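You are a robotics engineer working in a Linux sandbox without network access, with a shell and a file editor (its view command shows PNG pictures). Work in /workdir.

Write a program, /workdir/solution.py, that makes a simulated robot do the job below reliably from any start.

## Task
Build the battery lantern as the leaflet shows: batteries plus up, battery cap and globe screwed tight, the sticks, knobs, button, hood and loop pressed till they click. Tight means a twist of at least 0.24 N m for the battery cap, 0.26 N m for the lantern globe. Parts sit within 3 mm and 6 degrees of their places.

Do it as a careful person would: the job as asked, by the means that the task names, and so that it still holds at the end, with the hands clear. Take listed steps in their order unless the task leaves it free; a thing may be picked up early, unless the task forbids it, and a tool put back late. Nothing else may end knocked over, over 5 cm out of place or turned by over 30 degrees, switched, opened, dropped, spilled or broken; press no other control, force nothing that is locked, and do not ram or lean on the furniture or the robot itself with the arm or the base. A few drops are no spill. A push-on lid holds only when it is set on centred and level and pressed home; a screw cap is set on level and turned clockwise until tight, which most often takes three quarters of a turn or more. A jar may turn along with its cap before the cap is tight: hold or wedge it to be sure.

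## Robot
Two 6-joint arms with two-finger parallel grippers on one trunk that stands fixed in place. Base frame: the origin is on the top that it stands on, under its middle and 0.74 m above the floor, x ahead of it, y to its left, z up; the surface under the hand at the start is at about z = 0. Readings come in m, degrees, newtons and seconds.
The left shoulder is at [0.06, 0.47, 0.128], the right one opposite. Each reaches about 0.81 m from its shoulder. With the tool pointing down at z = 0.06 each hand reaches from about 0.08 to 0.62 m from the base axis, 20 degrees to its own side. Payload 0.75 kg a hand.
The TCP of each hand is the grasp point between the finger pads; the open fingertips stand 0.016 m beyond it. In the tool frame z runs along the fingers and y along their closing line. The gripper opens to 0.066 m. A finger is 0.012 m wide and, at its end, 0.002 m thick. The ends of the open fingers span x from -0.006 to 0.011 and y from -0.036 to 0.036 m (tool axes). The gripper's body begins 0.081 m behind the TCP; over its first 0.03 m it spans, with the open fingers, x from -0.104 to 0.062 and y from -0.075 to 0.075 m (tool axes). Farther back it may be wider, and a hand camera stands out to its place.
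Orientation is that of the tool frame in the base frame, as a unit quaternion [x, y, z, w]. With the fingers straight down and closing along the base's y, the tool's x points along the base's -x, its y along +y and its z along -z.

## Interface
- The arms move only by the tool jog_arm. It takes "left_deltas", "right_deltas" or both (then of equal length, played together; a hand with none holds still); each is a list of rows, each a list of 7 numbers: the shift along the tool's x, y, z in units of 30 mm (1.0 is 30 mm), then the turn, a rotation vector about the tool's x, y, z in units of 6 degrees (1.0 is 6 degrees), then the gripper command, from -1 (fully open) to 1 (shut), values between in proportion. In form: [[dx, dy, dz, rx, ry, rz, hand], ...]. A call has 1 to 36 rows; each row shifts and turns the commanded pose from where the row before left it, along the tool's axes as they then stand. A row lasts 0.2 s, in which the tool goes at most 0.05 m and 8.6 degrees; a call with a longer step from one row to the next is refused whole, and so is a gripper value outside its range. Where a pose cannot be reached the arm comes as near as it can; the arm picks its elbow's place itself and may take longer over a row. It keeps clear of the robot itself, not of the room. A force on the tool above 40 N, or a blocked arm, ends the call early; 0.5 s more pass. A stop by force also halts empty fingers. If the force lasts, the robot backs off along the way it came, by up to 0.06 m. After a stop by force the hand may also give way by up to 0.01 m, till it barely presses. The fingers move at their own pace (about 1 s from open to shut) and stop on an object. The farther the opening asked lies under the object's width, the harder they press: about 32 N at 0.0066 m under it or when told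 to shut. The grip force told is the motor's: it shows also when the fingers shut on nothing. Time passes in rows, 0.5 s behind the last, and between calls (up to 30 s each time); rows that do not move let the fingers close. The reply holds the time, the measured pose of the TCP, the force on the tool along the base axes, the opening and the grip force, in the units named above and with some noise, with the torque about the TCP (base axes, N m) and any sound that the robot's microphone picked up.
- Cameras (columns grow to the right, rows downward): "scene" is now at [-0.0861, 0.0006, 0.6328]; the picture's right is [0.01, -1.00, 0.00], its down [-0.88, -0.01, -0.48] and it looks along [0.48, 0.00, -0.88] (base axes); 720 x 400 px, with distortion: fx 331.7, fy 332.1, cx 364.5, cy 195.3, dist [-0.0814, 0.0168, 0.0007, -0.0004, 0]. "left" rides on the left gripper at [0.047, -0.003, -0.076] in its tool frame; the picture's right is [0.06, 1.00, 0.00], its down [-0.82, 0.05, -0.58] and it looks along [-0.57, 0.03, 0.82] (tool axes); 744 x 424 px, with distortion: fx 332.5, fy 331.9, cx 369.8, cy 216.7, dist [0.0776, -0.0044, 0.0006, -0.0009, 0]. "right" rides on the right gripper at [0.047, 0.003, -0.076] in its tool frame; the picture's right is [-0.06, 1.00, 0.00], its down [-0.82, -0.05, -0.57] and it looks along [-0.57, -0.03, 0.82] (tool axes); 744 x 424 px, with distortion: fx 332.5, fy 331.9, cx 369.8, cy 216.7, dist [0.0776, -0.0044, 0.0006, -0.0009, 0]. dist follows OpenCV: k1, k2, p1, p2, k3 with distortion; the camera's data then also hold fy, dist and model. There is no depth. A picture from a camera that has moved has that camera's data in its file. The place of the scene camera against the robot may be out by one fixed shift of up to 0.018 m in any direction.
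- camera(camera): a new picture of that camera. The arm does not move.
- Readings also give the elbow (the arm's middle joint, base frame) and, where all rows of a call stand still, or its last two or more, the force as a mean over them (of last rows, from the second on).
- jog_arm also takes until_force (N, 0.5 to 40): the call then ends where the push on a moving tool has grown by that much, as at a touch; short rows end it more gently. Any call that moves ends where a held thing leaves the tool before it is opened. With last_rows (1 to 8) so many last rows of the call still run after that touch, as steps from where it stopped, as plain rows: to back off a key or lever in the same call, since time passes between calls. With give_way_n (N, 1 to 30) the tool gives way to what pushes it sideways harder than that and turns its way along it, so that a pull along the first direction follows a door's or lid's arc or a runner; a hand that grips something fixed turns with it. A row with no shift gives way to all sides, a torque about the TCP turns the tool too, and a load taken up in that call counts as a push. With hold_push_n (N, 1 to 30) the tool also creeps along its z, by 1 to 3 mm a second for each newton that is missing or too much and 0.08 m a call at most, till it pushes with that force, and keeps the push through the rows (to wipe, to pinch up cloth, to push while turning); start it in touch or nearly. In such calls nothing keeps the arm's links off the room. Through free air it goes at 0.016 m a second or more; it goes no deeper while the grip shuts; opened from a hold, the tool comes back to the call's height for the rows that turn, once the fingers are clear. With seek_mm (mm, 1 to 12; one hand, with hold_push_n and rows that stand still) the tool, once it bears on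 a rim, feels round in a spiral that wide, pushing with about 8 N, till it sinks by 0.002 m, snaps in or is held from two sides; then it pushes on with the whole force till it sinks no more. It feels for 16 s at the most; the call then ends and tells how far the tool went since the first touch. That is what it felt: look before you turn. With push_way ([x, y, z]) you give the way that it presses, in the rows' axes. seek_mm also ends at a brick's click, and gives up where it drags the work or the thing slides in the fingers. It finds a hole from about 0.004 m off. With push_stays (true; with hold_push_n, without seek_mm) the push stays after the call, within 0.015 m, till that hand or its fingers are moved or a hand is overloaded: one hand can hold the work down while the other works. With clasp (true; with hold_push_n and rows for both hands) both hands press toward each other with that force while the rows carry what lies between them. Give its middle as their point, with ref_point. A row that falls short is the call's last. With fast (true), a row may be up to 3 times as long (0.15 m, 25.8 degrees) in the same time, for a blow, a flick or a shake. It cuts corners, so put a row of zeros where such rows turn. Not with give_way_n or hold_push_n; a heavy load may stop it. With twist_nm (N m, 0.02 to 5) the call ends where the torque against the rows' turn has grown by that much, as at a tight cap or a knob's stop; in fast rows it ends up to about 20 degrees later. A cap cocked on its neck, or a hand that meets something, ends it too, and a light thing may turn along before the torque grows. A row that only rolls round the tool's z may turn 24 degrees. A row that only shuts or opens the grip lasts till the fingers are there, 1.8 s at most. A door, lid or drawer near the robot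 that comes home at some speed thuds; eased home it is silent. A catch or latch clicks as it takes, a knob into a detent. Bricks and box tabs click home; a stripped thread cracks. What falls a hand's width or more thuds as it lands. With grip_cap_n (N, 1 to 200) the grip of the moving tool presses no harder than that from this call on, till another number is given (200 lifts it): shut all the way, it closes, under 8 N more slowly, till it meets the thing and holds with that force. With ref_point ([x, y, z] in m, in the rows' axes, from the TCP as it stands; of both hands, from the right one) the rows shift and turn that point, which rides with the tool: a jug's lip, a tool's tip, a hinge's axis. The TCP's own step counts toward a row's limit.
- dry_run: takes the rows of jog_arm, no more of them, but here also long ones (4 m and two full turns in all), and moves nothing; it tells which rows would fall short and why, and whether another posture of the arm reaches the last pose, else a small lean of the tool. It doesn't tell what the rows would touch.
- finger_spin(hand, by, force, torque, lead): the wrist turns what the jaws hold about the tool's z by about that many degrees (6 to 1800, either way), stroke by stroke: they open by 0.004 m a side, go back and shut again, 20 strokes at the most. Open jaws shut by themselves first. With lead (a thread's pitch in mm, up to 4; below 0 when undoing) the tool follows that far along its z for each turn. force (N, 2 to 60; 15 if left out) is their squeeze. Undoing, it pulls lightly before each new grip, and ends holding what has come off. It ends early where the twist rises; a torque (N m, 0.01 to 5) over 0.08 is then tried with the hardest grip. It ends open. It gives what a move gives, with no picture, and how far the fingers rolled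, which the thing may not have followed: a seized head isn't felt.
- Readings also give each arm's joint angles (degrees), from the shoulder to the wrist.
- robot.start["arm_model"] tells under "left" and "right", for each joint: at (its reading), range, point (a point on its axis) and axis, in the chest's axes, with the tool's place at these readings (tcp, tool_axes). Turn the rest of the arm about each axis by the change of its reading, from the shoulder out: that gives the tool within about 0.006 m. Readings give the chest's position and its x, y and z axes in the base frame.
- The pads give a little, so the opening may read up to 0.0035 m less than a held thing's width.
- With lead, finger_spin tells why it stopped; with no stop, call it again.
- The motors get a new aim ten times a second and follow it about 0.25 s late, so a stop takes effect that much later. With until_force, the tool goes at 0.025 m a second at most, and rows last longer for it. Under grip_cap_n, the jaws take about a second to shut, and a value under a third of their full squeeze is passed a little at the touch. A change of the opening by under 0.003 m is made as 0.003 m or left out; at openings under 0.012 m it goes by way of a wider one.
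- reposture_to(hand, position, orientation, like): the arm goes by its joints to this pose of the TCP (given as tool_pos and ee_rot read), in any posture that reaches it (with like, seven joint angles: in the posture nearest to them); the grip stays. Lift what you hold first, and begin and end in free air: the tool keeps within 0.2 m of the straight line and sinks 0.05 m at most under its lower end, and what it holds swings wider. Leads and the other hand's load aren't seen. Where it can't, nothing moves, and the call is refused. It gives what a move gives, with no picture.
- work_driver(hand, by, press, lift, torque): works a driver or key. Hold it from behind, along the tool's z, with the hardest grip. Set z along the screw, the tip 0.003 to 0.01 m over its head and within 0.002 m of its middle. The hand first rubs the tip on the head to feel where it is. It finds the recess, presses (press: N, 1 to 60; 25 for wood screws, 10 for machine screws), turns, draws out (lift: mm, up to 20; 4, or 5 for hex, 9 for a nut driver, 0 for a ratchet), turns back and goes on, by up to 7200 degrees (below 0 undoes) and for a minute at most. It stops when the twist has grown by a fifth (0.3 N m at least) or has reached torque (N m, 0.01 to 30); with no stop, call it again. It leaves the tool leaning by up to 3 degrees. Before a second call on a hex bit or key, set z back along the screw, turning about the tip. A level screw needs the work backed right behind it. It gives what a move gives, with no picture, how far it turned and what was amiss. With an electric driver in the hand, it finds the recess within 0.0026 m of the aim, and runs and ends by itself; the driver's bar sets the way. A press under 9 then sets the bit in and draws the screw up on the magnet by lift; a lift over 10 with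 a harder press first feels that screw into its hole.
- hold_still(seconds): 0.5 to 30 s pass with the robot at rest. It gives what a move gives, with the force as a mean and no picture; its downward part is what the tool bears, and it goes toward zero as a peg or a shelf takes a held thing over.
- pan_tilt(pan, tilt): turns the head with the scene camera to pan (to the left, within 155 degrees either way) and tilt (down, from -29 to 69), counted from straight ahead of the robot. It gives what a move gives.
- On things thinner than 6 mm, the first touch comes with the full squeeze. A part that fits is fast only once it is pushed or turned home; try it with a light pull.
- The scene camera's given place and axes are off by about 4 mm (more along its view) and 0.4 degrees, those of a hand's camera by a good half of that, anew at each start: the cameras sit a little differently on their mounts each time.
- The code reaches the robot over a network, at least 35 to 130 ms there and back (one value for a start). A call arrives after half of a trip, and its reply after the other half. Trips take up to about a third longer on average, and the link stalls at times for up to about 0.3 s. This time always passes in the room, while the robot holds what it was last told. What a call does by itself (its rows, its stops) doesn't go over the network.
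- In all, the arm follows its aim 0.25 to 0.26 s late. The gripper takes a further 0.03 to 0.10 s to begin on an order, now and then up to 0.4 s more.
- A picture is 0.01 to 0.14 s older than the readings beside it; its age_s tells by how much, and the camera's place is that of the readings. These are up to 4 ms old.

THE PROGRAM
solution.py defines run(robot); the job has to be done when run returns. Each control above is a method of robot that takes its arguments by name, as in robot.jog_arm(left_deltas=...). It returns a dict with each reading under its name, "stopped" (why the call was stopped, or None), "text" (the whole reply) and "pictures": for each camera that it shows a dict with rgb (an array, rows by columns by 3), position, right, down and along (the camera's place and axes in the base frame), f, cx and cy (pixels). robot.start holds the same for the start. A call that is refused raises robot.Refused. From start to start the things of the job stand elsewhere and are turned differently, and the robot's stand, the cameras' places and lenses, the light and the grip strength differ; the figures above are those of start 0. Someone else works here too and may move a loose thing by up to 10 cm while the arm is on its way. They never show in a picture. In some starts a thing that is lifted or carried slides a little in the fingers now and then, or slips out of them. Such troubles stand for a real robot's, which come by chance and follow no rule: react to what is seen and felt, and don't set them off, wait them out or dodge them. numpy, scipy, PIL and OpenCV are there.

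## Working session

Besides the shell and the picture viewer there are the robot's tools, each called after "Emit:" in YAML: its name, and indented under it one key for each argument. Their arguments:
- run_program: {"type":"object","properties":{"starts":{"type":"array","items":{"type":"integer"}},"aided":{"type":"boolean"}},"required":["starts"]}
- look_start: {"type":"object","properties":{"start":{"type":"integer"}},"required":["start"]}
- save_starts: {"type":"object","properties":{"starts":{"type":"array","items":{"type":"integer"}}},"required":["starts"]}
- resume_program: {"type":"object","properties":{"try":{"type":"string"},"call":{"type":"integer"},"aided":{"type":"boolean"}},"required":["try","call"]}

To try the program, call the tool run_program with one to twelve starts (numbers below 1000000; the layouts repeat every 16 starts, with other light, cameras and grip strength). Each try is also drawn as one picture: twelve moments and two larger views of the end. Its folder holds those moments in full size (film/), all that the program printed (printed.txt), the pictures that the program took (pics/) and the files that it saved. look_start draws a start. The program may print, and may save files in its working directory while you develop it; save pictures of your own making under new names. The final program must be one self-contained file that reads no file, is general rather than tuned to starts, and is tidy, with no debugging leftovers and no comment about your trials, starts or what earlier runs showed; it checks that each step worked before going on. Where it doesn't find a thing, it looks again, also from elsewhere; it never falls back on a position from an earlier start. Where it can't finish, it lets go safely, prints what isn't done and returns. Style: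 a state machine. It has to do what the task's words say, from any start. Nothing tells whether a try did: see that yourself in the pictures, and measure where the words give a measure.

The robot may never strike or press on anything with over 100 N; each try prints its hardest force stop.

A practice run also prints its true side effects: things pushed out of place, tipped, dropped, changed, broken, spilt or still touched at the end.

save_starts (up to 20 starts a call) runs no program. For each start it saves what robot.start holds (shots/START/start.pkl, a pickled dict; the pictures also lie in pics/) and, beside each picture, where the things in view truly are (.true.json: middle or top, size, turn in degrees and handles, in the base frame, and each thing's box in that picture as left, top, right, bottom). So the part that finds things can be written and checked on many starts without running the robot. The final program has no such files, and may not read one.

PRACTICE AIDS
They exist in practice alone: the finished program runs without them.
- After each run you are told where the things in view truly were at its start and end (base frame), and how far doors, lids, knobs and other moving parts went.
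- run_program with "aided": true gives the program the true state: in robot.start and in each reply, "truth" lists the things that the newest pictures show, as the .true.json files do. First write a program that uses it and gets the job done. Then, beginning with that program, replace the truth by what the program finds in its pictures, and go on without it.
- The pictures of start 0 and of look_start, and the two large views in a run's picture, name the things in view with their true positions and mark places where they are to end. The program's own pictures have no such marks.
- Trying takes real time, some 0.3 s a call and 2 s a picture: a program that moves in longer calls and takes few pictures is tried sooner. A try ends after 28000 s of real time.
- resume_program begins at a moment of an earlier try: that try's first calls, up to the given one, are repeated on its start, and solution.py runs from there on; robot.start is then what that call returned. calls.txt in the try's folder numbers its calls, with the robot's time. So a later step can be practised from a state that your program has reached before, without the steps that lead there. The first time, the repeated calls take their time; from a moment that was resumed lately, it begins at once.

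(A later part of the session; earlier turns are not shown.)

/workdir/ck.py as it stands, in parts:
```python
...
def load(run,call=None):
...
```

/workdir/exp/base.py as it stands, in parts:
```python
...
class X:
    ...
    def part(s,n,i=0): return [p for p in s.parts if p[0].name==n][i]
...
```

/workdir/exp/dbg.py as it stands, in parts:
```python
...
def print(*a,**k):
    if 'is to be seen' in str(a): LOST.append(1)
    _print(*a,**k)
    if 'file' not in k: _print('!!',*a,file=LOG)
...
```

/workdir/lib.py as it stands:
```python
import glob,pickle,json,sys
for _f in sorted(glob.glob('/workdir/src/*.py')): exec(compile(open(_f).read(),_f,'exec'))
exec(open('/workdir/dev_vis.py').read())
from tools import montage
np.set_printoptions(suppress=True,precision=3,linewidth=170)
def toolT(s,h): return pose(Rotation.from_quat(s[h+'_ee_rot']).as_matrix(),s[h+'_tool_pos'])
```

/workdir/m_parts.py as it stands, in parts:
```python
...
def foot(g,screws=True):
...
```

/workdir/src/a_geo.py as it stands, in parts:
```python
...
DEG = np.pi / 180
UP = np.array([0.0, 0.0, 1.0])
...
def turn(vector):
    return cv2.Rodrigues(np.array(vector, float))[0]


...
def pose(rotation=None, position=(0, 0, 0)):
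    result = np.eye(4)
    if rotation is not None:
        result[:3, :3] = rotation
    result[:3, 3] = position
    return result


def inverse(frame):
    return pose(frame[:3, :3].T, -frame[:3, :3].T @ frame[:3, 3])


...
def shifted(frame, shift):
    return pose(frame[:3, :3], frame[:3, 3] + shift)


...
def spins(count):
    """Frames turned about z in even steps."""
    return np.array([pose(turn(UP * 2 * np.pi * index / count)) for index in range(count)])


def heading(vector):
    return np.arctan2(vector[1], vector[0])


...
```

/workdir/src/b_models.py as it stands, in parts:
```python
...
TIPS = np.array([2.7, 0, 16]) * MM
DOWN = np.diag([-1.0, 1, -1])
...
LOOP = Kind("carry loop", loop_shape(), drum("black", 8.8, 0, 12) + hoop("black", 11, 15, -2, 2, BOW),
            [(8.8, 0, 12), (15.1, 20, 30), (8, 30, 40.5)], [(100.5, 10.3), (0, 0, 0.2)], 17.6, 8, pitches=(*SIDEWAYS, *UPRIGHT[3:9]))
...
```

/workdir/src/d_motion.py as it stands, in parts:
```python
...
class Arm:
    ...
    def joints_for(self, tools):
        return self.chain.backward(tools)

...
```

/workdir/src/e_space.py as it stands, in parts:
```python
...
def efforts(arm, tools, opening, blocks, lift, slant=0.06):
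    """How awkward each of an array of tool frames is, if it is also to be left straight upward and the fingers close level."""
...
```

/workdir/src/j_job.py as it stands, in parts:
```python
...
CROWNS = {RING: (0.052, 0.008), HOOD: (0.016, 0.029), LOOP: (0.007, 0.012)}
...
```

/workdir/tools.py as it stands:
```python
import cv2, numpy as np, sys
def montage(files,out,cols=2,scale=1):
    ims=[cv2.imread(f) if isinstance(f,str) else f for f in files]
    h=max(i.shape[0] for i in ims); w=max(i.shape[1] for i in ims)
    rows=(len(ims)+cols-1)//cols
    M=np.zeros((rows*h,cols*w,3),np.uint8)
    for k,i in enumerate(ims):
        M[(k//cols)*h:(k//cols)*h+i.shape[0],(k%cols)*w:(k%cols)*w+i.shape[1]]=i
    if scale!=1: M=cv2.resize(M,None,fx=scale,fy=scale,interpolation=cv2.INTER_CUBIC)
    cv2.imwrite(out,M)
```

```bash
cd /workdir && ls shots/0 shots/0/pics; head -c 900 shots/0/pics/*scene*.true.json; echo; cat src/b_models.py
```

```text
shots/0:
pics
start.pkl

shots/0/pics:
000_left.json
000_left.png
000_left.true.json
000_right.json
000_right.png
000_right.true.json
000_scene.json
000_scene.png
000_scene.true.json
{"time_s": 0.0, "things": [{"name": "battery", "centre": [0.265, 0.136, 0.025], "size": [0.014, 0.014, 0.05], "yaw": -92.0, "tilt": 0, "foot_top_z": [0.0, 0.05], "box": [301, 171, 311, 188]}, {"name": "battery", "centre": [0.117, 0.061, 0.025], "size": [0.014, 0.014, 0.05], "yaw": 13.0, "tilt": 0, "foot_top_z": [0.0, 0.05], "box": [332, 237, 341, 252]}, {"name": "battery", "centre": [0.287, 0.203, 0.025], "size": [0.014, 0.014, 0.05], "yaw": -106.0, "tilt": 0, "foot_top_z": [0.0, 0.05], "box": [271, 162, 283, 179]}, {"name": "seal ring", "centre": [0.407, -0.18, 0.004], "size": [0.058, 0.057, 0.008], "yaw": -34.0, "tilt": 0, "foot_top_z": [0.0, 0.008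], "box": [429, 124, 454, 145]}, {"name": "reflector cap", "centre": [0.273, -0.155, 0.01], "size": [0.044, 0.044, 0.02], "yaw": -167.0, "tilt": 0, "foot_top_z": [0.0, 0.02], "box": [427, 172, 447, 192]}, {"name": "battery cap", "centre": [0.

# ---------------------------------------------------------------- the hand and the parts

NECK = np.array([16.1, 0])
PINS = {"black knob": (-40.1, 28.2), "red button": (-40.1, 0), "white knob": (-40.1, -28.2)}
THIRDS = np.array([[np.cos(angle), np.sin(angle)] for angle in np.array([0, 120, 240]) * DEG])
TUBES = NECK + 15 * THIRDS
SOCKETS = 12.5 * THIRDS
LEAD = 3 * MM
PAD = np.array([2.7, 0, 12]) * MM
TIPS = np.array([2.7, 0, 16]) * MM
DOWN = np.diag([-1.0, 1, -1])

# Sections of one finger in the tool's frame: z, least and greatest x, inner and outer y from the fingertip's face.
FINGER = np.array([[16, -2, 7.8, 0, 2.1], [6, -5.6, 11.4, 1, 7], [-8, -10.7, 16.4, 2.4, 13],
                   [-30, -18.7, 24.3, 4.6, 22], [-48, -29, 31, 4.6, 28], [-68, -26, 26, 4.6, 28]])
PALM = np.array([(x, y, z) for x in (-28, 0, 24) for y in range(-76, 77, 19) for z in (-68, -100)]
                + [(x, y, z) for x, z in ((36, -76), (48, -69), (60, -82)) for y in (-8, 8)]
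                + [(x, y, z) for x, z in ((-45, -108), (-68, -92), (-90, -82), (-111, -122), (-83, -140)) for y in (-22, 0, 22)]
                + [(x, y, z) for x in (-35, 35) for y in (-40, 40) for z in (-140, -190, -235)])


def finger_corners(width, sections=FINGER):
    return [[(x, side * (width / 2 + y), z) for z, *sizes in sections for x in sizes[:2] for y in sizes[2:]]
            for side in (-1, 1)]


def hand_points(width):
    """Points on the hand's skin for an opening, in metres."""
    sections = np.vstack([FINGER, (FINGER[1:] + FINGER[:-1]) / 2])
    return np.vstack([*finger_corners(width / MM, sections), PALM]) * MM


def finger_shape(width):
    shape = Shape(DARK)
    for side in (-1, 1):
        for *ends, count in (((14.27, 15.8, -16), (7.82, 2.08, 15.91), 40), ((6, -0.04, 15.91), (-2, -0.06, 15.91), 14),
                             ((-2, -0.06, 15.91), (-18.68, 4.6, -30), 40)):
            start, end = [(x, side * (width / 2 + y), z) for x, y, z in ends][::side]
            shape.edge(start, end, count, (1, 0, -1), half=0)
    return shape


def finger_screens(width, tool):
    shape = Shape()
    for corners in finger_corners(width / MM, FINGER[[0, 2, 3]]) + finger_corners(width / MM, FINGER[3:]):
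        shape.hull(corners, -0.7)
    return shape.placed(tool)


def foot_shape(bare=True):
    """The foot on its board; bare while the battery tubes still show."""
    shape, long, wide, corner, top = Shape(GREEN), 56, 44, 11.7, 19.3
    for side in (-1, 1):
        shape.edge([side * long, -side * (wide - corner), top], [side * long, side * (wide - corner), top], 24, (side, 0, 1), 1, crease=0)
        shape.edge([side * (long - corner), side * wide, top], [-side * (long - corner), side * wide, top], 30, (0, side, 1), 1, crease=0)
    for quarter, (a, b) in enumerate([(1, 1), (-1, 1), (-1, -1), (1, -1)]):
        at, arc = (a * (long - corner), b * (wide - corner)), (90 * quarter, 90 * quarter + 90)
        shape.paint(GREEN).rim(corner, top, 6, at, 1, crease=0, arc=arc).wall(corner, 7, top - 1, 3, at, (a, b, 0), 45)
        shape.rim(corner, 6, 6, at, facing=-45, arc=arc).paint(PALE).rim(3.24, 6.37, 20, (a * 69.1, b * 59.1))
    shape.hull([(a * (long - u), b * (wide - v), z) for a in (-1, 1) for b in (-1, 1) for z in (6, top - 0.5) for u, v in ((0.5, 7), (7, 0.5))])
    shape.paint(GREEN).wall(29.1, top, 36, 8, NECK).tube(23, 29.1, 0, 36, NECK).tube(23, 25, 0, 54, NECK)
    for at in PINS.values():
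        shape.paint(STEEL).rim(2.67, 28.5, 12, at, 0.4).tube(0, 2.67, 0, 28.5, at)
    if bare:
        shape.paint(GREEN).rim(23, 54, 60, NECK, facing=135, step=DARK)
        for at in TUBES:
            shape.paint(LIGHT).rim(9.75, 53.4, 20, at).rim(8.55, 53.4, 20, at, facing=135, step=DARK).tube(8.55, 9.75, 0, 53.4, at)
    return shape


def knob_shape(tint, radius):
    return (Shape(tint).rim(radius, 14.8, 40, fillet=1.2, crease=0.3, step=LIGHT).rim(radius, 0, 40, facing=-45, fillet=0.3)
            .wall(radius, 1, 13, 8).tube(0, radius, 0, 14.4))


KNOB_HOLE = Shape(DARK).rim(4.4, 15, 24, facing=90, half=0)


def battery_shape():
    return (Shape(BLUE).rim(6.9, 0, 24, facing=-45, fillet=0.5).wall(6.9, 1, 35, 20).rim(6.9, 36, 24, facing=0, half=0, step=YELLOW)
            .paint(ANY).wall(6.9, 37, 48, 5).paint((-0.5, -0.4, 1.2)).rim(6.9, 49, 24, fillet=0.6, crease=0.5).tube(0, 6.9, 0, 49))


def stick_shape():
    return (Shape(YELLOW).rim(5.87, 66, 24, fillet=1.5, crease=0).wall(5.87, 18, 64, 24).rim(5.87, 16.9, 20, facing=0, half=0)
            .tube(0, 5.87, 16.9, 65.4).paint(PALE).wall(6.8, 8.7, 16.9, 4).rim(6.8, 8.7, 24, facing=-45).tube(0, 6.8, 8.7, 16.9))


def ring_shape():
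    return (Shape(ORANGE).rim(29, 8, 60, fillet=0.5, crease=0.3, step=LIGHT).rim(29, 0, 60, facing=-45, fillet=0.5).wall(29, 1, 7, 3)
            .rim(25, 8, 60, facing=135, fillet=0.5, crease=0.3, step=DARK).rim(25, 0, 60, facing=-135, fillet=0.5).tube(25, 29, 0, 8))


REFLECTOR_STUB = Shape(ANY).rim(6.05, 20, 20, fillet=0.6).wall(6.05, 14, 19, 3).tube(0, 6.05, 0, 19.7)


def reflector_shape():
    return (Shape((-0.5, -0.2, 1.2)).rim(22, 9.5, 60, facing=35, half=35).paint(ANY).rim(22, 0, 40, facing=-45)
            .rim(20.4, 0, 80, facing=-90, half=0).tube(0, 22, 0, 9.5).join(REFLECTOR_STUB, np.eye(4)))


def cap_shape():
    shape = (Shape(DARK).rim(29, 0, 60, facing=-45, fillet=0.5).wall(29, 1, 27.5, 10).rim(29, 28.5, 60, fillet=0.5, crease=0.3, step=LIGHT)
             .rim(24, 44.5, 60, fillet=0.5, crease=0.3, step=LIGHT).rim(22, 44.5, 60, facing=135, crease=0.5, step=DARK)
             .tube(0, 29, 0, 28.5).tube(22, 24, 0, 44.5).tube(0, 24, 0, 35.5))
    for at in SOCKETS:
        shape.paint(LIGHT).rim(6.64, 44.6, 24, at).rim(4, 44.6, 16, at, facing=135, step=DARK).tube(0, 6.64, 0, 44.6, at)
    return shape.paint(ANY).rim(27.1, 0, 40, facing=-90, half=0)


def hood_shape():
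    return (Shape(GREEN).rim(35.6, 9.9, 80, facing=35, half=35, crease=0.2, step=LIGHT).rim(35.6, 7, 80, facing=-45)
            .rim(14.8, 29, 40, fillet=0.6, step=LIGHT).rim(14.8, 18, 40, facing=35, half=0, step=DARK)
            .paint(DARK).wall(14.8, 18, 28, 4).wall(3.85, 29, 36, 3).rim(3.85, 29, 14, half=0)
            .paint(ANY).rim(3.85, 37, 16, fillet=0.6, step=LIGHT).tube(0, 35.6, 7, 9.9).tube(0, 14.8, 0, 29).tube(0, 3.85, 0, 37))


def globe_shape():
    return (Shape(GREEN).rim(28.2, 0, 60, facing=-45, crease=0).wall(28.2, 1, 11, 5).rim(28.2, 11.8, 60, step=(0.7, -1.4, 0.7))
            .rim(26.6, 0, 60, facing=-135, crease=0).tube(26.6, 28.2, 0, 11.8)
            .paint(PALE).wall(27.6, 13, 87, 20).wall(25, 13, 87, 20).rim(27.6, 87.5, 60))


BOW = pose(turn([0, np.pi / 2, 0]), [0, 0, 25.5 * MM])


def loop_shape():
    bow, corners = Shape(DARK).tube(11, 14.6, -1.3, 1.3), circle(13, 0, 12)
    for start, end in zip(corners, np.roll(corners, 1, 0)):
        bow.sweep(np.linspace(start, end, 9)[1::2], unit(end - start), UP, 2.1, 180, 0)
    return (Shape(DARK).rim(8.8, 0, 30, facing=-45, fillet=0.4, crease=0).wall(8.8, 1, 11.5, 8).rim(8.8, 12, 30, fillet=0.6, crease=0)
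            .tube(0, 8.8, 0, 12).join(bow, BOW))


# How surfaces differ from the table: the logarithms of red by green and of green by blue, and half that of green.
TONES = {"black": (-0.12, -0.26, -0.47), "white": (-0.19, -0.32, 0.17), "red": (0.75, -0.1, -0.45), "green": (-0.62, -0.01, -0.11),
         "blue": (-0.25, -0.62, -0.32), "gold": (-0.02, 0.05, -0.04), "steel": (-0.12, -0.36, 0.05), "orange": (0.35, 0.32, -0.19),
         "yellow": (-0.04, 0.72, 0.06), "glass": (-0.16, -0.29, 0.05), "paper": (-0.22, -0.34, 0.24)}


def circle(radius, height, count=16):
    angles = np.arange(count) * 2 * np.pi / count
    return np.c_[radius * np.cos(angles), radius * np.sin(angles), np.full(count, height)]


def drum(tone, radius, low, high, at=(0, 0)):
    """A convex patch of one tone for the sketch of a part."""
    return [(tone, (np.vstack([circle(radius, low), circle(radius, high)]) + [*at, 0]) * MM)]


def hoop(tone, inner, outer, low, high, frame=np.eye(4)):
    corners = np.stack([circle(radius, z) for radius in (inner, outer) for z in (low, high)], 1) * MM
    return [(tone, apply(frame, np.vstack([corners[index - 1], corners[index]]))) for index in range(len(corners))]


def resting(tilt, height, doubt=0):
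    """The frame of a part at rest over the origin, with its top tipped toward x, and how unusual that rest is."""
    return pose(turn([0, tilt * DEG, 0]), [0, 0, height * MM]), doubt


FALLEN = 1
UPRIGHT = (-55, -45, -30, -20, -10, 0, 10, 20, 30, 38, 45, 55)
SIDEWAYS = (-115, -100, -90, -75, -65, 60, 65, 70, 80, 90, 100, 115)
ALL_ROUND = (*UPRIGHT, *SIDEWAYS, -165, -150, -135, -125, 120, 125, 135, 150, 165)


class Kind:
    """A kind of part, upright with its origin at the bottom.

    The profile lists radius, bottom and top of its sections, and the rests are the ways it can stand or lie; those marked
    FALLEN come only after a mishap, and are told from the others by their edges alone. The fingers
    take it where it is `width` wide, with their pads `level` over its bottom and `aside` from its axis, at one of the pitches.
    Its sharpness is the least share of its edges that must be found in a picture.
    """

    def __init__(self, name, shape, sketch, profile, rests, width, level, aside=0, count=1, sharpness=0.58, pitches=ALL_ROUND):
        self.name, self.shape, self.sketch, self.profile, self.count = name, shape, sketch, np.array(profile) * MM, count
        self.width, self.level, self.aside, self.opening = width * MM, level * MM, aside * MM, min(width + 14, 66) * MM
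        self.pitches, self.sharpness = np.array(pitches) * DEG, sharpness
        self.radius, self.height = self.profile[:, 0].max(), self.profile[:, 2].max()
        self.middle = UP * self.height / 2
        self.rests = [resting(*rest) for rest in rests]
        self.points = np.vstack([circle(radius, z, 12) for radius, *ends in self.profile for z in ends])

    def placings(self, rest):
        """Frames of a rest with the part's middle over the origin, turned in every way that looks different."""
        turns = 12 if self in (FOOT, RACK, LOOP) or abs(rest[2, 2]) < 0.95 else 4 if self is CAP else 1
        return spins(turns) @ shifted(rest, -apply(rest, self.middle) * [1, 1, 0])

    def grasp(self, pitch):
        """The tool's frame in the part's frame, closing along y and pitched away from the part's top."""
        rotation = turn([0, pitch, 0]) @ DOWN
        return pose(rotation, [0, self.aside, self.level] - rotation @ PAD)


def knob_kind(name, tint, tone, radius):
    return Kind(name, knob_shape(tint, radius), drum(tone, radius, 0, 15), [(radius, 0, 15)],
                [(0, 0), (90, radius, FALLEN)], 2 * radius, 9)


KNOBS = [knob_kind("black knob", DARK, "black", 9.55), knob_kind("red button", RED, "red", 7.35),
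         knob_kind("white knob", PALE, "white", 9.55)]
BATTERY = Kind("battery", battery_shape(), drum("blue", 7, 0, 36) + drum("gold", 7, 36, 49) + drum("steel", 7, 49, 50),
               [(7, 0, 50)], [(0, 0), (90, 7, 0.04), (180, 50, FALLEN)], 14, 42, count=3, sharpness=0.45)
CAP = Kind("battery cap", cap_shape(), drum("black", 29, 0, 28.5) + drum("black", 24, 28.5, 44.5)
           + sum((drum("white", 6.6, 44.5, 44.6, at) for at in SOCKETS), []), [(29, 0, 28.5), (24, 28.5, 44.6)],
           [(0, 0), (107.3, 36.2, FALLEN), (180, 44.6, FALLEN)], 58, 18)
RING = Kind("seal ring", ring_shape(), hoop("orange", 25, 29, 0, 8), [(29, 0, 8)], [(0, 0)], 4, 8, 27, pitches=UPRIGHT)
STICK = Kind("led stick", stick_shape(), drum("yellow", 5.9, 17, 66) + drum("steel", 6.8, 8.7, 17),
             [(2, 0, 8.7), (6.8, 8.7, 17), (5.9, 17, 66)], [(0, 1), (90, 7, 0.1)], 11.8, 58, count=3)
REFLECTOR = Kind("reflector cap", reflector_shape(), drum("steel", 22, 0, 9.5) + drum("steel", 6, 9.5, 20),
                 [(22, 0, 9.5), (6, 9.5, 20)], [(0, 0), (146.7, 20, FALLEN), (180, 20, FALLEN)], 44, 6.5)
GLOBE = Kind("globe", globe_shape(), drum("glass", 27.5, 11, 88) + hoop("green", 25.5, 28.3, 0, 11),
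             [(28.2, 0, 88)], [(90.4, 28.2), (0, 0, FALLEN), (180, 88, FALLEN)], 55.2, 64, sharpness=0.35)
HOOD = Kind("hood", hood_shape(), drum("green", 35.6, 7, 10) + drum("green", 14.8, 10, 29),
            [(26, 0, 7), (35.6, 7, 10), (25, 10, 14), (14.8, 14, 29), (3.9, 29, 37)], [(0, 0)], 29.6, 24.5, pitches=UPRIGHT)
LOOP = Kind("carry loop", loop_shape(), drum("black", 8.8, 0, 12) + hoop("black", 11, 15, -2, 2, BOW),
            [(8.8, 0, 12), (15.1, 20, 30), (8, 30, 40.5)], [(100.5, 10.3), (0, 0, 0.2)], 17.6, 8, pitches=(*SIDEWAYS, *UPRIGHT[3:9]))
FOOT = Kind("foot", foot_shape(), [("green", np.array([(x, y, z) for x in (-55, 55) for y in (-43, 43) for z in (6, 19)]) * MM)]
            + drum("green", 28, 19, 54, NECK) + drum("black", 23, 54, 54.1, NECK), [(60, 0, 54)], [(0, 0)], 0, 0)
HOLDERS = [(0, y) for y in (-48, 0, 48)]
WELLS = [(-44, y) for y in (-48, 0, 48)]
RACK = Kind("rack", None, sum([drum("yellow", 5.9, 28, 77, at) for at in HOLDERS] + [drum("black", 9, 10, 20, at) for at in HOLDERS]
                              + [drum("black", 11, 10, 31.5, at) for at in WELLS], []), [(7, 20, 90)], [(0, 0)], 0, 0)
KINDS = (STICK, HOOD, GLOBE, CAP, RING, REFLECTOR, LOOP, BATTERY, *KNOBS)
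```

```bash
cd /workdir && cat src/i_plan.py; cat ck.py
```

```text
# ---------------------------------------------------------------- planning

class Step:
    """A step of the leaflet. The seats are on a base, as they end up. Over its seat, a part can pass sideways at the
    height `clear`, has found its way in under the height `home`, and is let go from the height `proud`, by opening the
    hand a `gap` wider. A part that hides its seat is held aside by `peek` for the last look, and it may go on at a `tilt`."""

    def __init__(self, kind, base, places, height, fastening, clear, home, proud, gap=7, peek=0, tilt=0):
        self.kind, self.base, self.fastening = kind, base, fastening
        self.seats = [pose(None, np.array([*place, height]) * MM) for place in places]
        self.clear, self.home, self.proud, self.peek = clear * MM, home * MM, proud * MM, peek * MM
        self.opening = min(kind.width + gap * MM, 0.066)
        self.turns = spins(36) @ pose(turn([tilt * DEG, 0, 0]))


AXIS = [(0, 0)]
STEPS = [*(Step(knob, FOOT, [PINS[knob.name]], 20, "click", 10, 7.5, 1.5) for knob in KNOBS),
         Step(BATTERY, FOOT, TUBES, 20, "drop", 34, 12, 4),
         Step(CAP, FOOT, [NECK], 46, "screw", 25, 10, 7, gap=11),
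         Step(RING, CAP, AXIS, 28.5, "hook", 16, 14, 15, gap=18, tilt=6),
         Step(STICK, CAP, SOCKETS, 36.5, "click", 9.5, 8.3, 4.5),
         Step(REFLECTOR, CAP, AXIS, 95, "drop", 8, 4, 0),
         Step(GLOBE, CAP, AXIS, 37, "screw", 79, 10.5, 7, gap=11),
         Step(HOOD, GLOBE, AXIS, 82, "click", 6, 3.5, 1.2, peek=90),
         Step(LOOP, HOOD, AXIS, 28.5, "click", 8.5, 5, 1.2, gap=26)]
HANDOVER_COST = 3
TIPPING_COST = 30
SHOVE = 0.03


def whims(failures, shape):
    """Chance costs that grow with the number of failures, so that the same choice is not made again and again."""
    return np.random.default_rng(failures).random(shape) * 2 * max(failures - 1, 0)


def squared(held):
    """A held part's frame turned about its axis until its y points along the tool's."""
    return held @ pose(turn(UP * (heading(held[1, :3]) - np.pi / 2)))


def clamped(kind, held):
    """A part's frame in the tool's frame once the fingers have straightened and centred it."""
    grip, axis = apply(held, UP * kind.level), held[:3, 2]
    held = pose(swing(axis, unit(axis * [1, 0, 1])), [grip[0], -kind.aside, grip[2]]) @ shifted(held, -grip)
    return held if kind in (CAP, LOOP) else squared(held)


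def grasps_of(kind):
    """The tool's frames in the part's frame; from above, the fingers pass on both sides of the loop's bow."""
    return np.array([spins(4)[int(kind is LOOP and abs(pitch) < 45 * DEG)] @ kind.grasp(pitch) for pitch in kind.pitches])


def sight_costs(kind):
    """What each pitch costs at the lantern, where the camera must see the seat and not look straight along a slender part."""
    pitches = kind.pitches / DEG
    return (np.maximum(-10 - pitches, 0) / 12) ** 2 + 3 * (kind.level > 4 * kind.radius) * (abs(pitches - 27) < 9)


def table_grasps(kind, frames, count=36):
    """For each frame and pitch, the tool frames that take a part resting there, with the fingers closing level."""
    sideways = np.cross(UP, frames[:, :3, 2])
    if np.linalg.norm(sideways[0]) < 0.7:
        return frames[:, None, None] @ spins(2 if kind is LOOP else count) @ grasps_of(kind)[:, None]
    rolls = [pose(turn(UP * (heading(way @ frame[:3, :3]) - np.pi / 2))) for frame, way in zip(frames, sideways)]
    return (frames @ rolls)[:, None, None] @ spins(2) @ grasps_of(kind)[:, None]


def seat_costs(arm, step, seat, blocks):
    tools = shifted(seat, UP * step.proud) @ step.turns @ grasps_of(step.kind)[:, None]
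    return efforts(arm, tools, step.opening, blocks, step.clear - step.proud + 0.012, 0.3).min(1) + sight_costs(step.kind)


def next_seat(table, step):
    """The free seat that would be hardest to fill last."""
    base = table.frame_of(step.base)
    taken = [(table.foot @ part.frame)[:3, 3] for part in table.has(step.kind)]
    seats = [pose(table.foot[:3, :3], (base @ seat)[:3, 3]) for seat in step.seats]
    free = [seat for seat in seats if all(np.linalg.norm(seat[:3, 3] - place) > 0.01 for place in taken)]

    def hardness(seat):
        blocks = table.blocks() + [Block(other, *section) for other in free if other is not seat for section in step.kind.profile]
        return min(seat_costs(arm, step, seat, blocks).min() for arm in table.arms)

    return max(free, key=hardness) if len(free) > 1 else free[0]


def free_spots(table, part, near, count=10):
    """Places on the bare table with room for a part, spread out and as near as can be to some points."""
    spots = np.array([(x, y, 0) for x in np.arange(0, 0.5, 0.02) for y in np.arange(-0.5, 0.5, 0.02)])
    size = max(part.kind.radius, part.kind.height / 2)
    spare = clearance(spots[:, None] + 0.004 * UP, table.blocks(part), 0.1)[:, 0] - size
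    costs = np.max([np.linalg.norm((spots - point)[:, :2], axis=1) for point in near], 0) + 2 * np.maximum(0.04 - spare, 0)
    costs[(spare < 0.012) | (np.linalg.norm(spots, axis=1) < 0.11)] = np.inf
    chosen = []
    while len(chosen) < count and np.isfinite(costs.min()):
        chosen.append(spots[costs.argmin()])
        costs[np.linalg.norm(spots - chosen[-1], axis=1) < 0.045] = np.inf
    return chosen


def home_ground(arm):
    """The point of the table where an arm has the most freedom."""
    return arm.chain.shoulder * [1, 0.5, 0] + [0.26, 0, 0]


def table_rests(kind, spots):
    """Arrays of frames in which a part can be left at some spots: first standing, if it is steady, and then lying."""
    if kind is not STICK:
        yield np.array([pose(None, spot) for spot in spots])
    for rest in [rest for rest, _ in kind.rests if abs(rest[2, 2]) < 0.35]:
        yield np.concatenate([pose(None, spot) @ kind.placings(rest) for spot in spots[:6]])


def laying_tools(kind, held, rests, lean):
    """The tool frames that hold a part on the table in some rests, or leaning from them by an angle."""
    frames = rests[:, None] @ spins(24 if abs(rests[0, 2, 2]) > 0.95 else 2) @ pose(turn([0, lean, 0]))
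    frames[..., 2, 3] -= (frames[..., 2, :3] @ kind.points.T).min(-1) + frames[..., 2, 3] if lean else 0
    return (frames @ inverse(squared(held))).reshape(-1, 4, 4)


def lean_of(frame):
    return np.arccos(np.clip(frame[2, 2], -1, 1))


class Move:
    """A way to handle a part: the arm, its tool's frame in the part's frame, the fingers' opening, and either the stop at
    which the part is put down for a new grip, or the stroke by which it is shoved, or neither if it goes to its seat."""

    def __init__(self, arm, grasp, opening, stop=None, stroke=None):
        self.arm, self.grasp, self.opening, self.stop, self.stroke = arm, grasp, opening, stop, stroke


def cheapest(costs, count):
    """The indices of the least finite costs of an array."""
    return [index for index in zip(*np.unravel_index(np.argsort(costs, axis=None)[:count], costs.shape)) if np.isfinite(costs[index])]


def afloat(table, part):
    """A part's frame, lifted out of the floor if it was measured too low."""
    depth = table.floor(part.middle) - apply(part.frame, part.kind.points)[:, 2].min()
    return shifted(part.frame, UP * max(depth, 0) * (part.kind is not LOOP))


def moves(table, step, part, seat, count=16):
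    """The ways to bring a part to its seat, or to a better place on the table, the best first."""
    kind, blocks, frame = part.kind, table.blocks(part), afloat(table, part)
    for higher, slant in ((0, 0.06), (2.5, 0.06), (0, 0.4), (2.5, 0.4)):
        tools = table_grasps(kind, shifted(frame, UP * higher * MM)[None])[0]
        taking = np.array([efforts(arm, tools, kind.opening, blocks, 0.05, slant) for arm in table.arms])
        if np.isfinite(taking.min()):
            break
    onward = np.array([seat_costs(arm, step, seat, blocks) for arm in table.arms])
    stops = np.full(onward.shape, None)
    handover = HANDOVER_COST * (1 + part.moves) ** 2
    if not (taking.min(2) + onward).min() < taking.min() + onward.min() + handover:
        near = [home_ground(table.nearest_arm(part.middle))] if frame[2, 2] < -0.7 else [arm.chain.shoulder for arm in table.arms] + [seat[:3, 3]]
        spots = free_spots(table, part, near)
        for rests in list(table_rests(kind, spots))[:1 if frame[2, 2] > 0.7 else 2]:
            there = np.array([efforts(arm, table_grasps(kind, rests, 12), kind.opening, blocks, 0.05).min(2) for arm in table.arms])
            via = there + (there + onward[:, None]).min((0, 2))[:, None] + handover + 2 * (rests[0, 2, 2] < 0.5)
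            for index in zip(*np.nonzero(via.min(1) < onward)):
                stops[index], onward[index] = rests[via.argmin(1)[index]], via.min(1)[index]
        for index in zip(*np.nonzero(np.isinf(onward) & (frame[2, 2] < 0.7))):
            stops[index], onward[index] = pose(None, spots[0]), handover + TIPPING_COST * abs(kind.pitches[index[1]] + 10 * DEG)
    costs = taking + onward[..., None] + whims(part.troubles, taking.shape)
    return [Move(table.arms[side], inverse(frame) @ tools[pitch, spin], kind.opening, stops[side, pitch])
            for side, pitch, spin in cheapest(costs, count)]


def makeshifts(table, part):
    """Ways to take a part out of a tight place by any grip that there is room for, the best first."""
    kind, frame, opening = part.kind, afloat(table, part), min(part.kind.width + 8 * MM, 0.066)
    lowest = kind.profile[kind.profile[:, 1] < kind.level, 1].max() + 8 * MM
    shifts = np.linspace(0, lowest - kind.level, 3) if part.lying else np.array([0, 2.5, 5]) * MM
    tools = table_grasps(kind, np.array([frame @ pose(None, UP * shift) for shift in shifts]))
    costs = np.array([efforts(arm, tools, opening, table.blocks(part), 0.05) for arm in table.arms])
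    stop = pose(None, free_spots(table, part, [home_ground(table.nearest_arm(part.middle))], 1)[0])
    return [Move(table.arms[side], inverse(frame) @ tools[tuple(index)], opening, stop)
            for side, *index in cheapest(costs + whims(part.troubles, costs.shape), 6)]


def shoves(table, part):
    """Ways to shove a part into the open with the closed fingertips, the best first."""
    kind, blocks, frame, floor = part.kind, table.blocks(part), afloat(table, part), table.floor(part.middle)
    own, middle = [Block(frame, *section) for section in kind.profile], part.middle * [1, 1, 0] + UP * floor
    walls = [block for block in blocks if block.distance(middle - UP * MM) > 0]
    body, pushes = apply(frame, kind.points), []
    for way in circle(1, 0, 24):
        spare = clearance(body + np.linspace(0, SHOVE, 7)[:, None, None] * way, walls).min(1)
        if spare.min() > min(spare[0], 0) - 1 * MM and spare[-1] > spare[0] + 4 * MM:
            across = np.cross(UP, way)
            for lane, height in product(np.linspace(-0.8, 0.8, 5), np.array([4, 8, 12]) * MM):
                trail = middle + across * lane * ((body - middle) @ across).max() + UP * height - np.arange(0.06, 0, -MM)[:, None] * way * [1, 1, 0]
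                gaps_behind = clearance(trail[None], own)[0]
                start = trail[(gaps_behind < 7 * MM).argmax()]
                if gaps_behind.min() < 0 and clearance(start[None, None], walls).min() > 1.5 * MM:
                    pushes.append((2 * abs(lane) + 0.4 * height / MM - 200 * spare[-1], start, way * (SHOVE + 5 * MM)))
    pushes = sorted(pushes, key=lambda push: push[0])[:30]
    leans = np.array([pose(turn(axis * lean * DEG) @ DOWN) for lean, count in ((0, 1), (20, 4), (40, 4)) for axis in circle(1, 0, count)])
    turns = (spins(8)[:, None] @ leans @ pose(None, -TIPS)).reshape(-1, 4, 4)
    tools = np.array([[pose(None, start + stroke * share) @ turns for _, start, stroke in pushes] for share in (0, 0.5, 1)]).reshape(3, -1, len(turns), 4, 4)
    costs = np.array([np.maximum(efforts(arm, tools[0], 0, blocks + own, 0.05, 1), efforts(arm, tools[1:], 0, blocks, 0.05, 1).max(0))
                      for arm in table.arms]) + np.reshape([push[0] for push in pushes], (-1, 1))
    return [Move(table.arms[side], inverse(frame) @ tools[0, push, spin], 0, stroke=pushes[push][2])
            for side, push, spin in cheapest(costs + whims(part.troubles, costs.shape), 6)]


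def settled(part):
    """The rest on the table that a part falls into from its frame."""
    rest = max((rest for rest, _ in part.kind.rests), key=lambda rest: -abs(rest[2, 2] - part.frame[2, 2]))
    if abs(rest[2, 2]) > 0.95:
        return pose(swing(part.frame[:3, 2], rest[:3, 2]) @ part.frame[:3, :3], part.frame[:3, 3] * [1, 1, 0] + rest[:3, 3])
    return pose(turn(UP * heading(part.frame[:3, 2])), part.frame[:3, 3] * [1, 1, 0]) @ rest
import pickle,types,numpy as np,glob,os,sys,json,cv2
from lib import *
def load(run,call=None):
    CK,V=pickle.load(open(f'/workdir/runs/{run}/ck.pkl','rb'))
    call=max(CK) if call is None else max(c for c in CK if c<=call)
    d=pickle.loads(CK[call]); st=pickle.load(open('/workdir/shots/0/start.pkl','rb'))
    robot=types.SimpleNamespace(start=st,Refused=Exception); job=Job(robot); K={k.name:k for k in KINDS}
    def P(p):
        if p is None: return None
        q=Part(K[p[0]],p[1],p[2]); q.moves,q.troubles=p[3:5]; return q
    for a,x in zip(job.arms,d['arms']): a.__dict__.update(x)
    job.table.__dict__.update(d['table']); job.__dict__.update(d['job'])
    for k,v in d['lists'].items(): setattr(job.table,k,[P(p) for p in v])
    job.arm=job.arms[d['arm']]; job.step=None if d['step'] is None else STEPS[d['step']]; job.part=P(d['part']) if d['pi'] is None else job.table.loose[d['pi']]
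    job.move=d['move'] and Move(job.arms[d['move'][0]],*d['move'][1:]); job.state=d['state']; job.call=call
    return job,V
def picfile(run,call):
    """the file of the picture taken by a call"""
    lines=[l.split() for l in open(f'/workdir/runs/{run}/calls.txt')]
    cams=[int(l[0]) for l in lines if l[-1]=='camera']
    fs=sorted(glob.glob(f'/workdir/runs/{run}/pics/*.png'),key=lambda f:int(os.path.basename(f).split('_')[0]))
    return fs[cams.index(call)-len(cams)]
def view_of(run,call,V=None):
    f=picfile(run,call); j=json.load(open(f[:-4]+'.json')); j['rgb']=cv2.imread(f)[...,::-1]; v=View(j)
    for x in V or []:
        if x['call']==call: v.frame,v.tool=x['frame'],x['tool']; v.screens=finger_screens(x['width'],v.tool); v.opening=x['width']
    return v
def pics(run,calls,out='/workdir/tmp/m.png',cols=2,scale=0.7,box=None):
    ims=[cv2.imread(picfile(run,c)) for c in calls]
    ims=[(255*(i/255.)**0.7).astype(np.uint8) for i in ims]
    if box: ims=[i[box[1]:box[3],box[0]:box[2]] for i in ims]
    montage(ims,out,cols,scale)
```

```bash
cd /workdir && cat src/e_space.py; cat > t68.py <<'E'
import lib,ck
from ck import *
lib.note=lambda *a:None; lib.show=lambda x:x
job,V=load('051_start90',1079); print(job.state,job.seat[:3,3],job.arm.side)
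kind=LOOP; step=job.step
opening,crown=CROWNS[kind]
sitting=inverse(job.seat)@job.part.frame
over,yaw=max(sitting[2,3],step.proud),(heading(sitting[:3,0])+np.pi/2)%np.pi-np.pi/2
print(over,yaw/DEG)
leans=[pose(lean,UP*crown-lean@TIPS) for lean in (turn([0,p*DEG,0])@DOWN for p in range(-20,21,10))]
turns=pose(turn(UP*yaw))@spins(4)[1::2]
height=over+kind.height-crown+0.014
tools=(turns[:,None]@leans).reshape(-1,4,4)
blocks=job.table.blocks(job.part)
np.set_printoptions(precision=1,suppress=True,linewidth=200)
for arm in job.arms:
  print(arm.side,arm.chain.limits.T/DEG)
  for a in (0,-yaw):
    T=job.seat@pose(turn(UP*a))@tools
    print(a/DEG,efforts(arm,T,0.012,blocks,height))
    print(arm.joints_for(T)/DEG)
    print(arm.joints_for(shifted(T,UP*height))/DEG)
E
python t68.py
```

```text
# ---------------------------------------------------------------- free space

class Block:
    """An obstacle: a box with rounded upright edges, or a cylinder."""

    def __init__(self, frame, radius, low, high, half=(0, 0)):
        self.back, self.radius, self.low, self.high, self.half = inverse(frame), radius, low, high, np.array(half)

    def distance(self, points):
        local = apply(self.back, points)
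        x, y = abs(local[..., 0]) - self.half[0], abs(local[..., 1]) - self.half[1]
        flat = np.where((x > 0) & (y > 0), np.hypot(x, y), np.maximum(x, y)) - self.radius
        tall = np.maximum(self.low - local[..., 2], local[..., 2] - self.high)
        return np.where((flat > 0) & (tall > 0), np.hypot(flat, tall), np.maximum(flat, tall))


def carried(tools, points):
    """Points of the tool's frame for an array of tool frames."""
    return points @ np.swapaxes(tools[..., :3, :3], -1, -2) + tools[..., None, :3, 3]


def clearance(points, blocks, far=0.04):
    """The distance from each point of some clouds to the nearest block, up to `far`."""
    middles = points.mean(1)
    extents = np.linalg.norm(points - middles[:, None], axis=2).max(1)
    least = np.full(points.shape[:2], far)
    for block in blocks:
        near = np.flatnonzero(block.distance(middles) < extents + far)
        if len(near):
            least[near] = np.minimum(least[near], block.distance(points[near]))
    return least


def comfortable(arm, joints):
    """Which postures are well within the joints' ranges and away from the stretched elbow and the straight wrist."""
    low, high = arm.chain.limits.T + np.array([[8], [-8]]) * DEG
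    low[[2, 3, 4]], high[3] = (arm.chain.crook + 22 * DEG, -130 * DEG, 14 * DEG), 130 * DEG
    return ((joints > low) & (joints < high)).all(-1)


def gaps(arm, joints, points, blocks):
    """The clearance of each of the hand's points, and of the forearm, from blocks and table, for an array of postures."""
    elbow, wrist, tools = arm.chain.links(joints)
    forearm = wrist[:, None] + np.linspace(0, 0.6, 4)[:, None] * (elbow - wrist)[:, None]
    skin = carried(tools, points)
    return np.c_[np.minimum(clearance(skin, blocks), skin[..., 2]), clearance(forearm, blocks, 0.08) - 0.04]


def room(arm, joints, points, blocks):
    return gaps(arm, joints, points, blocks).min(1)


def strain(arm, joints, points, blocks):
    """How awkward each posture is, by its reach, its twist and its nearness to obstacles; infinite where it is impossible."""
    costs = np.full(len(joints), np.inf)
    able = np.flatnonzero(comfortable(arm, joints))
    if len(able):
        joints = joints[able]
        wanted = np.r_[np.interp(-points[:, 2], [-0.01, 0.07], [0.008, 0.025]), [0.03] * 4]
        share = gaps(arm, joints, points, blocks) / wanted
        costs[able] = (4 * np.sort(np.maximum(1 - share, 0) ** 2)[:, -12:].mean(1) + 4 * np.maximum(1 - share.min(1), 0) ** 2
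                       + 0.1 * joints[:, 5] ** 2 + (np.maximum(60 * DEG - joints[:, 2], 0) / (25 * DEG)) ** 2)
        costs[able[share.min(1) < 0.12]] = np.inf
    return costs


def raised(arm, joints, height, reach=np.inf):
    """The posture with the tool at least at a height, and the wrist drawn in to a reach or as far as that height takes."""
    tool = arm.chain.forward(joints)
    tool[2, 3] = max(tool[2, 3], height)
    wrist = tool[:3, 3] - arm.chain.hand * tool[:3, 2] - arm.chain.shoulder
    radius, most = np.linalg.norm(wrist[:2]), min(reach, np.sqrt(max(0.575 ** 2 - wrist[2] ** 2, 0.05)))
    tool[:2, 3] += wrist[:2] / radius * (np.clip(radius, 0.22, most) - radius)
    return arm.chain.backward(tool)


def detours(arm, start, goal):
    """Lists of postures between two others, the low and short ones first."""
    yield []
    levels = arm.chain.forward(np.array([start, goal]))[:, 2, 3]
    for height in (0.06, 0.09, 0.12, 0.15, 0.19, 0.23, 0.29):
        first, last = ([raised(arm, joints, level) for level in (low + 0.035, height) if low < level <= height]
                       for joints, low in zip((start, goal), levels))
        yield first + last[::-1]
        for reach in (0.38, 0.27) if abs(goal - start)[0] > 0.25 else ():
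            yield first + [raised(arm, joints, height, reach) for joints in (start, goal)] + last[::-1]


def route(arm, goal, points, blocks, margin=0.022):
    """Joint angles that lead to the goal by the roomiest way found, or None if there is no clear way.

    Where an end has little room, the way may rise from it, but it has to gain room as it goes aside or turns.
    """
    start, chance = arm.joints, np.random.default_rng(0)
    ends = room(arm, np.array([start, goal]), points, blocks) - 2 * MM

    def judged(vias):
        """How far a way falls short of the room that is wanted, and of the room that is needed; and the way."""
        corners = [start, *vias, goal]
        if vias and not comfortable(arm, np.array(vias)).all():
            return np.inf, np.inf, vias
        dense = np.vstack([np.linspace(a, b, int(abs(b - a) @ [30, 30, 20, 12, 12, 6]) + 2) for a, b in zip(corners, corners[1:])])
        tools = arm.chain.forward(dense)
        changes = tools[:, None] - tools[[0, -1]]
        aside = np.linalg.norm(changes[..., :2, 3], axis=2) + 0.03 * np.linalg.norm(changes[..., :3, :3], axis=(2, 3))
        wanted, spare = (ends + 0.3 * aside).min(1), room(arm, dense, points, blocks)
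        return (np.minimum(wanted, margin) - spare).max(), (np.minimum(wanted - 4 * MM, 0.4 * margin) - spare).max(), vias

    best = np.inf, np.inf, []
    for vias in detours(arm, start, goal):
        if best[0] > 1 * MM:
            best = min(best, judged(vias), key=lambda way: way[0] + 0.5 * MM * len(way[2]))
    for _ in range(400):
        if best[0] > 4 * MM:
            corners = [start, *best[2], goal]
            index, new = chance.integers(1, len(corners)), chance.random() < 0.3
            if new or index == len(corners) - 1:
                corners.insert(index, corners[index - 1] + chance.random() * (corners[index] - corners[index - 1]))
            corners[index] = corners[index] + chance.normal(0, [1, 1, 1, 1, 1, 2]) * chance.choice([0.03, 0.1, 0.3])
            best = min(best, judged(corners[1:-1]), key=lambda way: way[0] + 1 * MM * len(way[2]))
    if best[0] > 0.004: note("route short", best[0], best[1])
    return best[2] + [goal] if best[1] < 0 else None


def efforts(arm, tools, opening, blocks, lift, slant=0.06):
    """How awkward each of an array of tool frames is, if it is also to be left straight upward and the fingers close level."""
    above = tools.copy()
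    above[..., 2, 3] += lift
    tilts = np.arccos(np.clip(-tools[..., 2, 2], -1, 1))
    points = hand_points(opening)
    able = (tilts < 82 * DEG) & (abs(tools[..., 2, 1]) < slant)
    able[able] = (tools[able][:, 2, :3] @ points.T).min(1) + tools[able][:, 2, 3] > 0
    able[able] = comfortable(arm, arm.joints_for(above[able]))
    costs = np.full(tilts.shape, np.inf)
    stretch = np.maximum(50 * DEG - arm.joints_for(above[able])[:, 2], 0) / (8 * DEG)
    costs[able] = strain(arm, arm.joints_for(tools[able]), points, blocks) + stretch ** 2 + (tilts[able] / (25 * DEG)) ** 2
    return costs
recover [ 0.333 -0.026  0.193] left
0.0012 40.26005560290488
left [[-175. -104.    2. -175. -105. -175.]
 [ 175.   70.  178.  175.  126.  175.]]
0.0 [inf inf inf inf inf  6. inf inf inf inf]
[[-59.9   nan   nan   nan   nan   nan]
 [-60.5   nan   nan   nan   nan   nan]
 [-61.2   nan   nan   nan   nan   nan]
 [-62.1  43.4  24.6   2.2 102.3 168.1]
 [-63.   28.5  53.    4.7  79.  166.4]
 [-62.8  30.   50.2   4.6  80.4 -13.3]
 [-61.9  50.2  11.2   2.3 108.8 -11.5]
 [-61.1   nan   nan   nan   nan   nan]
 [-60.4   nan   nan   nan   nan   nan]
 [-59.8   nan   nan   nan   nan   nan]]Traceback (most recent call last):
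  File "/workdir/t68.py", line 22, in <module>
    print(arm.joints_for(shifted(T,UP*height))/DEG)
                         ~~~~~~~^^^^^^^^^^^^^
  File "/workdir/src/a_geo.py", line 49, in shifted
    return pose(frame[:3, :3], frame[:3, 3] + shift)
                               ~~~~~~~~~~~~~^~~~~~~
ValueError: operands could not be broadcast together with shapes (3,4) (3,) 
```

```bash
cd /workdir && cat > t68.py <<'E'
import lib,ck
from ck import *
lib.note=lambda *a:None; lib.show=lambda x:x
job,V=load('051_start90',1079); print(job.state,job.seat[:3,3],job.arm.side, job.table.foot[:3,3], [a.chain.shoulder for a in job.arms])
kind=LOOP; step=job.step
opening,crown=CROWNS[kind]; over=0.0012
height=over+kind.height-crown+0.014
np.set_printoptions(precision=0,suppress=True,linewidth=200)
foot0=job.table.foot.copy(); seat0=job.seat.copy()
job.table.leaflets=job.table.leaflets
for pitches in (range(-20,21,10),range(-30,31,10),range(-40,41,10)):
  print(list(pitches))
  leans=[pose(lean,UP*crown-lean@TIPS) for lean in (turn([0,p*DEG,0])@DOWN for p in pitches)]
  for x in (0.335,0.231):
   for y in (-0.18,-0.08,-0.03,0.02,0.07):
    d=np.array([x,y,seat0[2,3]])-seat0[:3,3]
    seat=shifted(seat0,d); blocks=[b for b in job.table.blocks(job.part)]
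    import copy
    blocks=[copy.copy(b) for b in blocks]
    for b in blocks: b.back=b.back@pose(None,-d)
    row=[]
    for yaw in np.arange(-90,91,15)*DEG:
        turns=pose(turn(UP*yaw))@spins(4)[1::2]
        tools=(turns[:,None]@leans).reshape(-1,4,4)
        ends=np.array([seat@pose(turn(UP*a))@tools for a in (0,-yaw)])
        row.append(min(efforts(arm,ends,0.012,blocks,height).max(0).min() for arm in job.arms))
    print(x,y,np.array(row))
E
python t68.py
```

```text
recover [ 0.333 -0.026  0.193] left [ 0.317 -0.026  0.   ] [array([0.06 , 0.47 , 0.128]), array([ 0.06 , -0.47 ,  0.128])]
[-20, -10, 0, 10, 20]
0.335 -0.18 [1. 1. 1. 1. 1. 1. 1. 1. 1. 1. 1. 1. 1.]
0.335 -0.08 [1. 1. 1. 1. 1. 1. 1. 1. 1. 2. 2. 2. 2.]
0.335 -0.03 [ 3.  2.  2.  2.  2.  2.  2.  2.  3. inf inf inf inf]
0.335 0.02 [inf inf  6.  6.  5.  2.  2.  2.  2.  2.  2.  2.  4.]
0.335 0.07 [4. 4. 4. 2. 1. 1. 1. 1. 1. 1. 1. 1. 1.]
0.231 -0.18 [1. 1. 1. 1. 1. 1. 1. 1. 1. 1. 1. 1. 1.]
0.231 -0.08 [1. 1. 1. 1. 1. 1. 1. 1. 1. 1. 1. 1. 1.]
0.231 -0.03 [1. 1. 1. 1. 1. 1. 1. 1. 1. 1. 1. 1. 1.]
0.231 0.02 [3. 2. 2. 1. 1. 1. 1. 1. 1. 1. 1. 1. 1.]
0.231 0.07 [1. 1. 1. 1. 1. 1. 1. 1. 1. 1. 1. 1. 1.]
[-30, -20, -10, 0, 10, 20, 30]
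0.335 -0.18 [1. 1. 1. 1. 1. 1. 1. 1. 1. 1. 1. 1. 1.]
0.335 -0.08 [1. 1. 1. 1. 1. 1. 1. 1. 1. 2. 2. 2. 2.]
0.335 -0.03 [ 3.  2.  2.  2.  2.  2.  2.  2.  3.  3.  3.  5. inf]
0.335 0.02 [inf  4.  3.  3.  3.  2.  2.  2.  2.  2.  2.  2.  3.]
0.335 0.07 [4. 4. 4. 2. 1. 1. 1. 1. 1. 1. 1. 1. 1.]
0.231 -0.18 [1. 1. 1. 1. 1. 1. 1. 1. 1. 1. 1. 1. 1.]
0.231 -0.08 [1. 1. 1. 1. 1. 1. 1. 1. 1. 1. 1. 1. 1.]
0.231 -0.03 [1. 1. 1. 1. 1. 1. 1. 1. 1. 1. 1. 1. 1.]
0.231 0.02 [3. 2. 2. 1. 1. 1. 1. 1. 1. 1. 1. 1. 1.]
0.231 0.07 [1. 1. 1. 1. 1. 1. 1. 1. 1. 1. 1. 1. 1.]
[-40, -30, -20, -10, 0, 10, 20, 30, 40]
0.335 -0.18 [1. 1. 1. 1. 1. 1. 1. 1. 1. 1. 1. 1. 1.]
0.335 -0.08 [1. 1. 1. 1. 1. 1. 1. 1. 1. 2. 2. 2. 2.]
0.335 -0.03 [3. 2. 2. 2. 2. 2. 2. 2. 3. 3. 3. 4. 8.]
0.335 0.02 [5. 4. 3. 3. 3. 2. 2. 2. 2. 2. 2. 2. 3.]
0.335 0.07 [4. 4. 4. 2. 1. 1. 1. 1. 1. 1. 1. 1. 1.]
0.231 -0.18 [1. 1. 1. 1. 1. 1. 1. 1. 1. 1. 1. 1. 1.]
0.231 -0.08 [1. 1. 1. 1. 1. 1. 1. 1. 1. 1. 1. 1. 1.]
0.231 -0.03 [1. 1. 1. 1. 1. 1. 1. 1. 1. 1. 1. 1. 1.]
0.231 0.02 [3. 2. 2. 1. 1. 1. 1. 1. 1. 1. 1. 1. 1.]
0.231 0.07 [1. 1. 1. 1. 1. 1. 1. 1. 1. 1. 1. 1. 1.]
```

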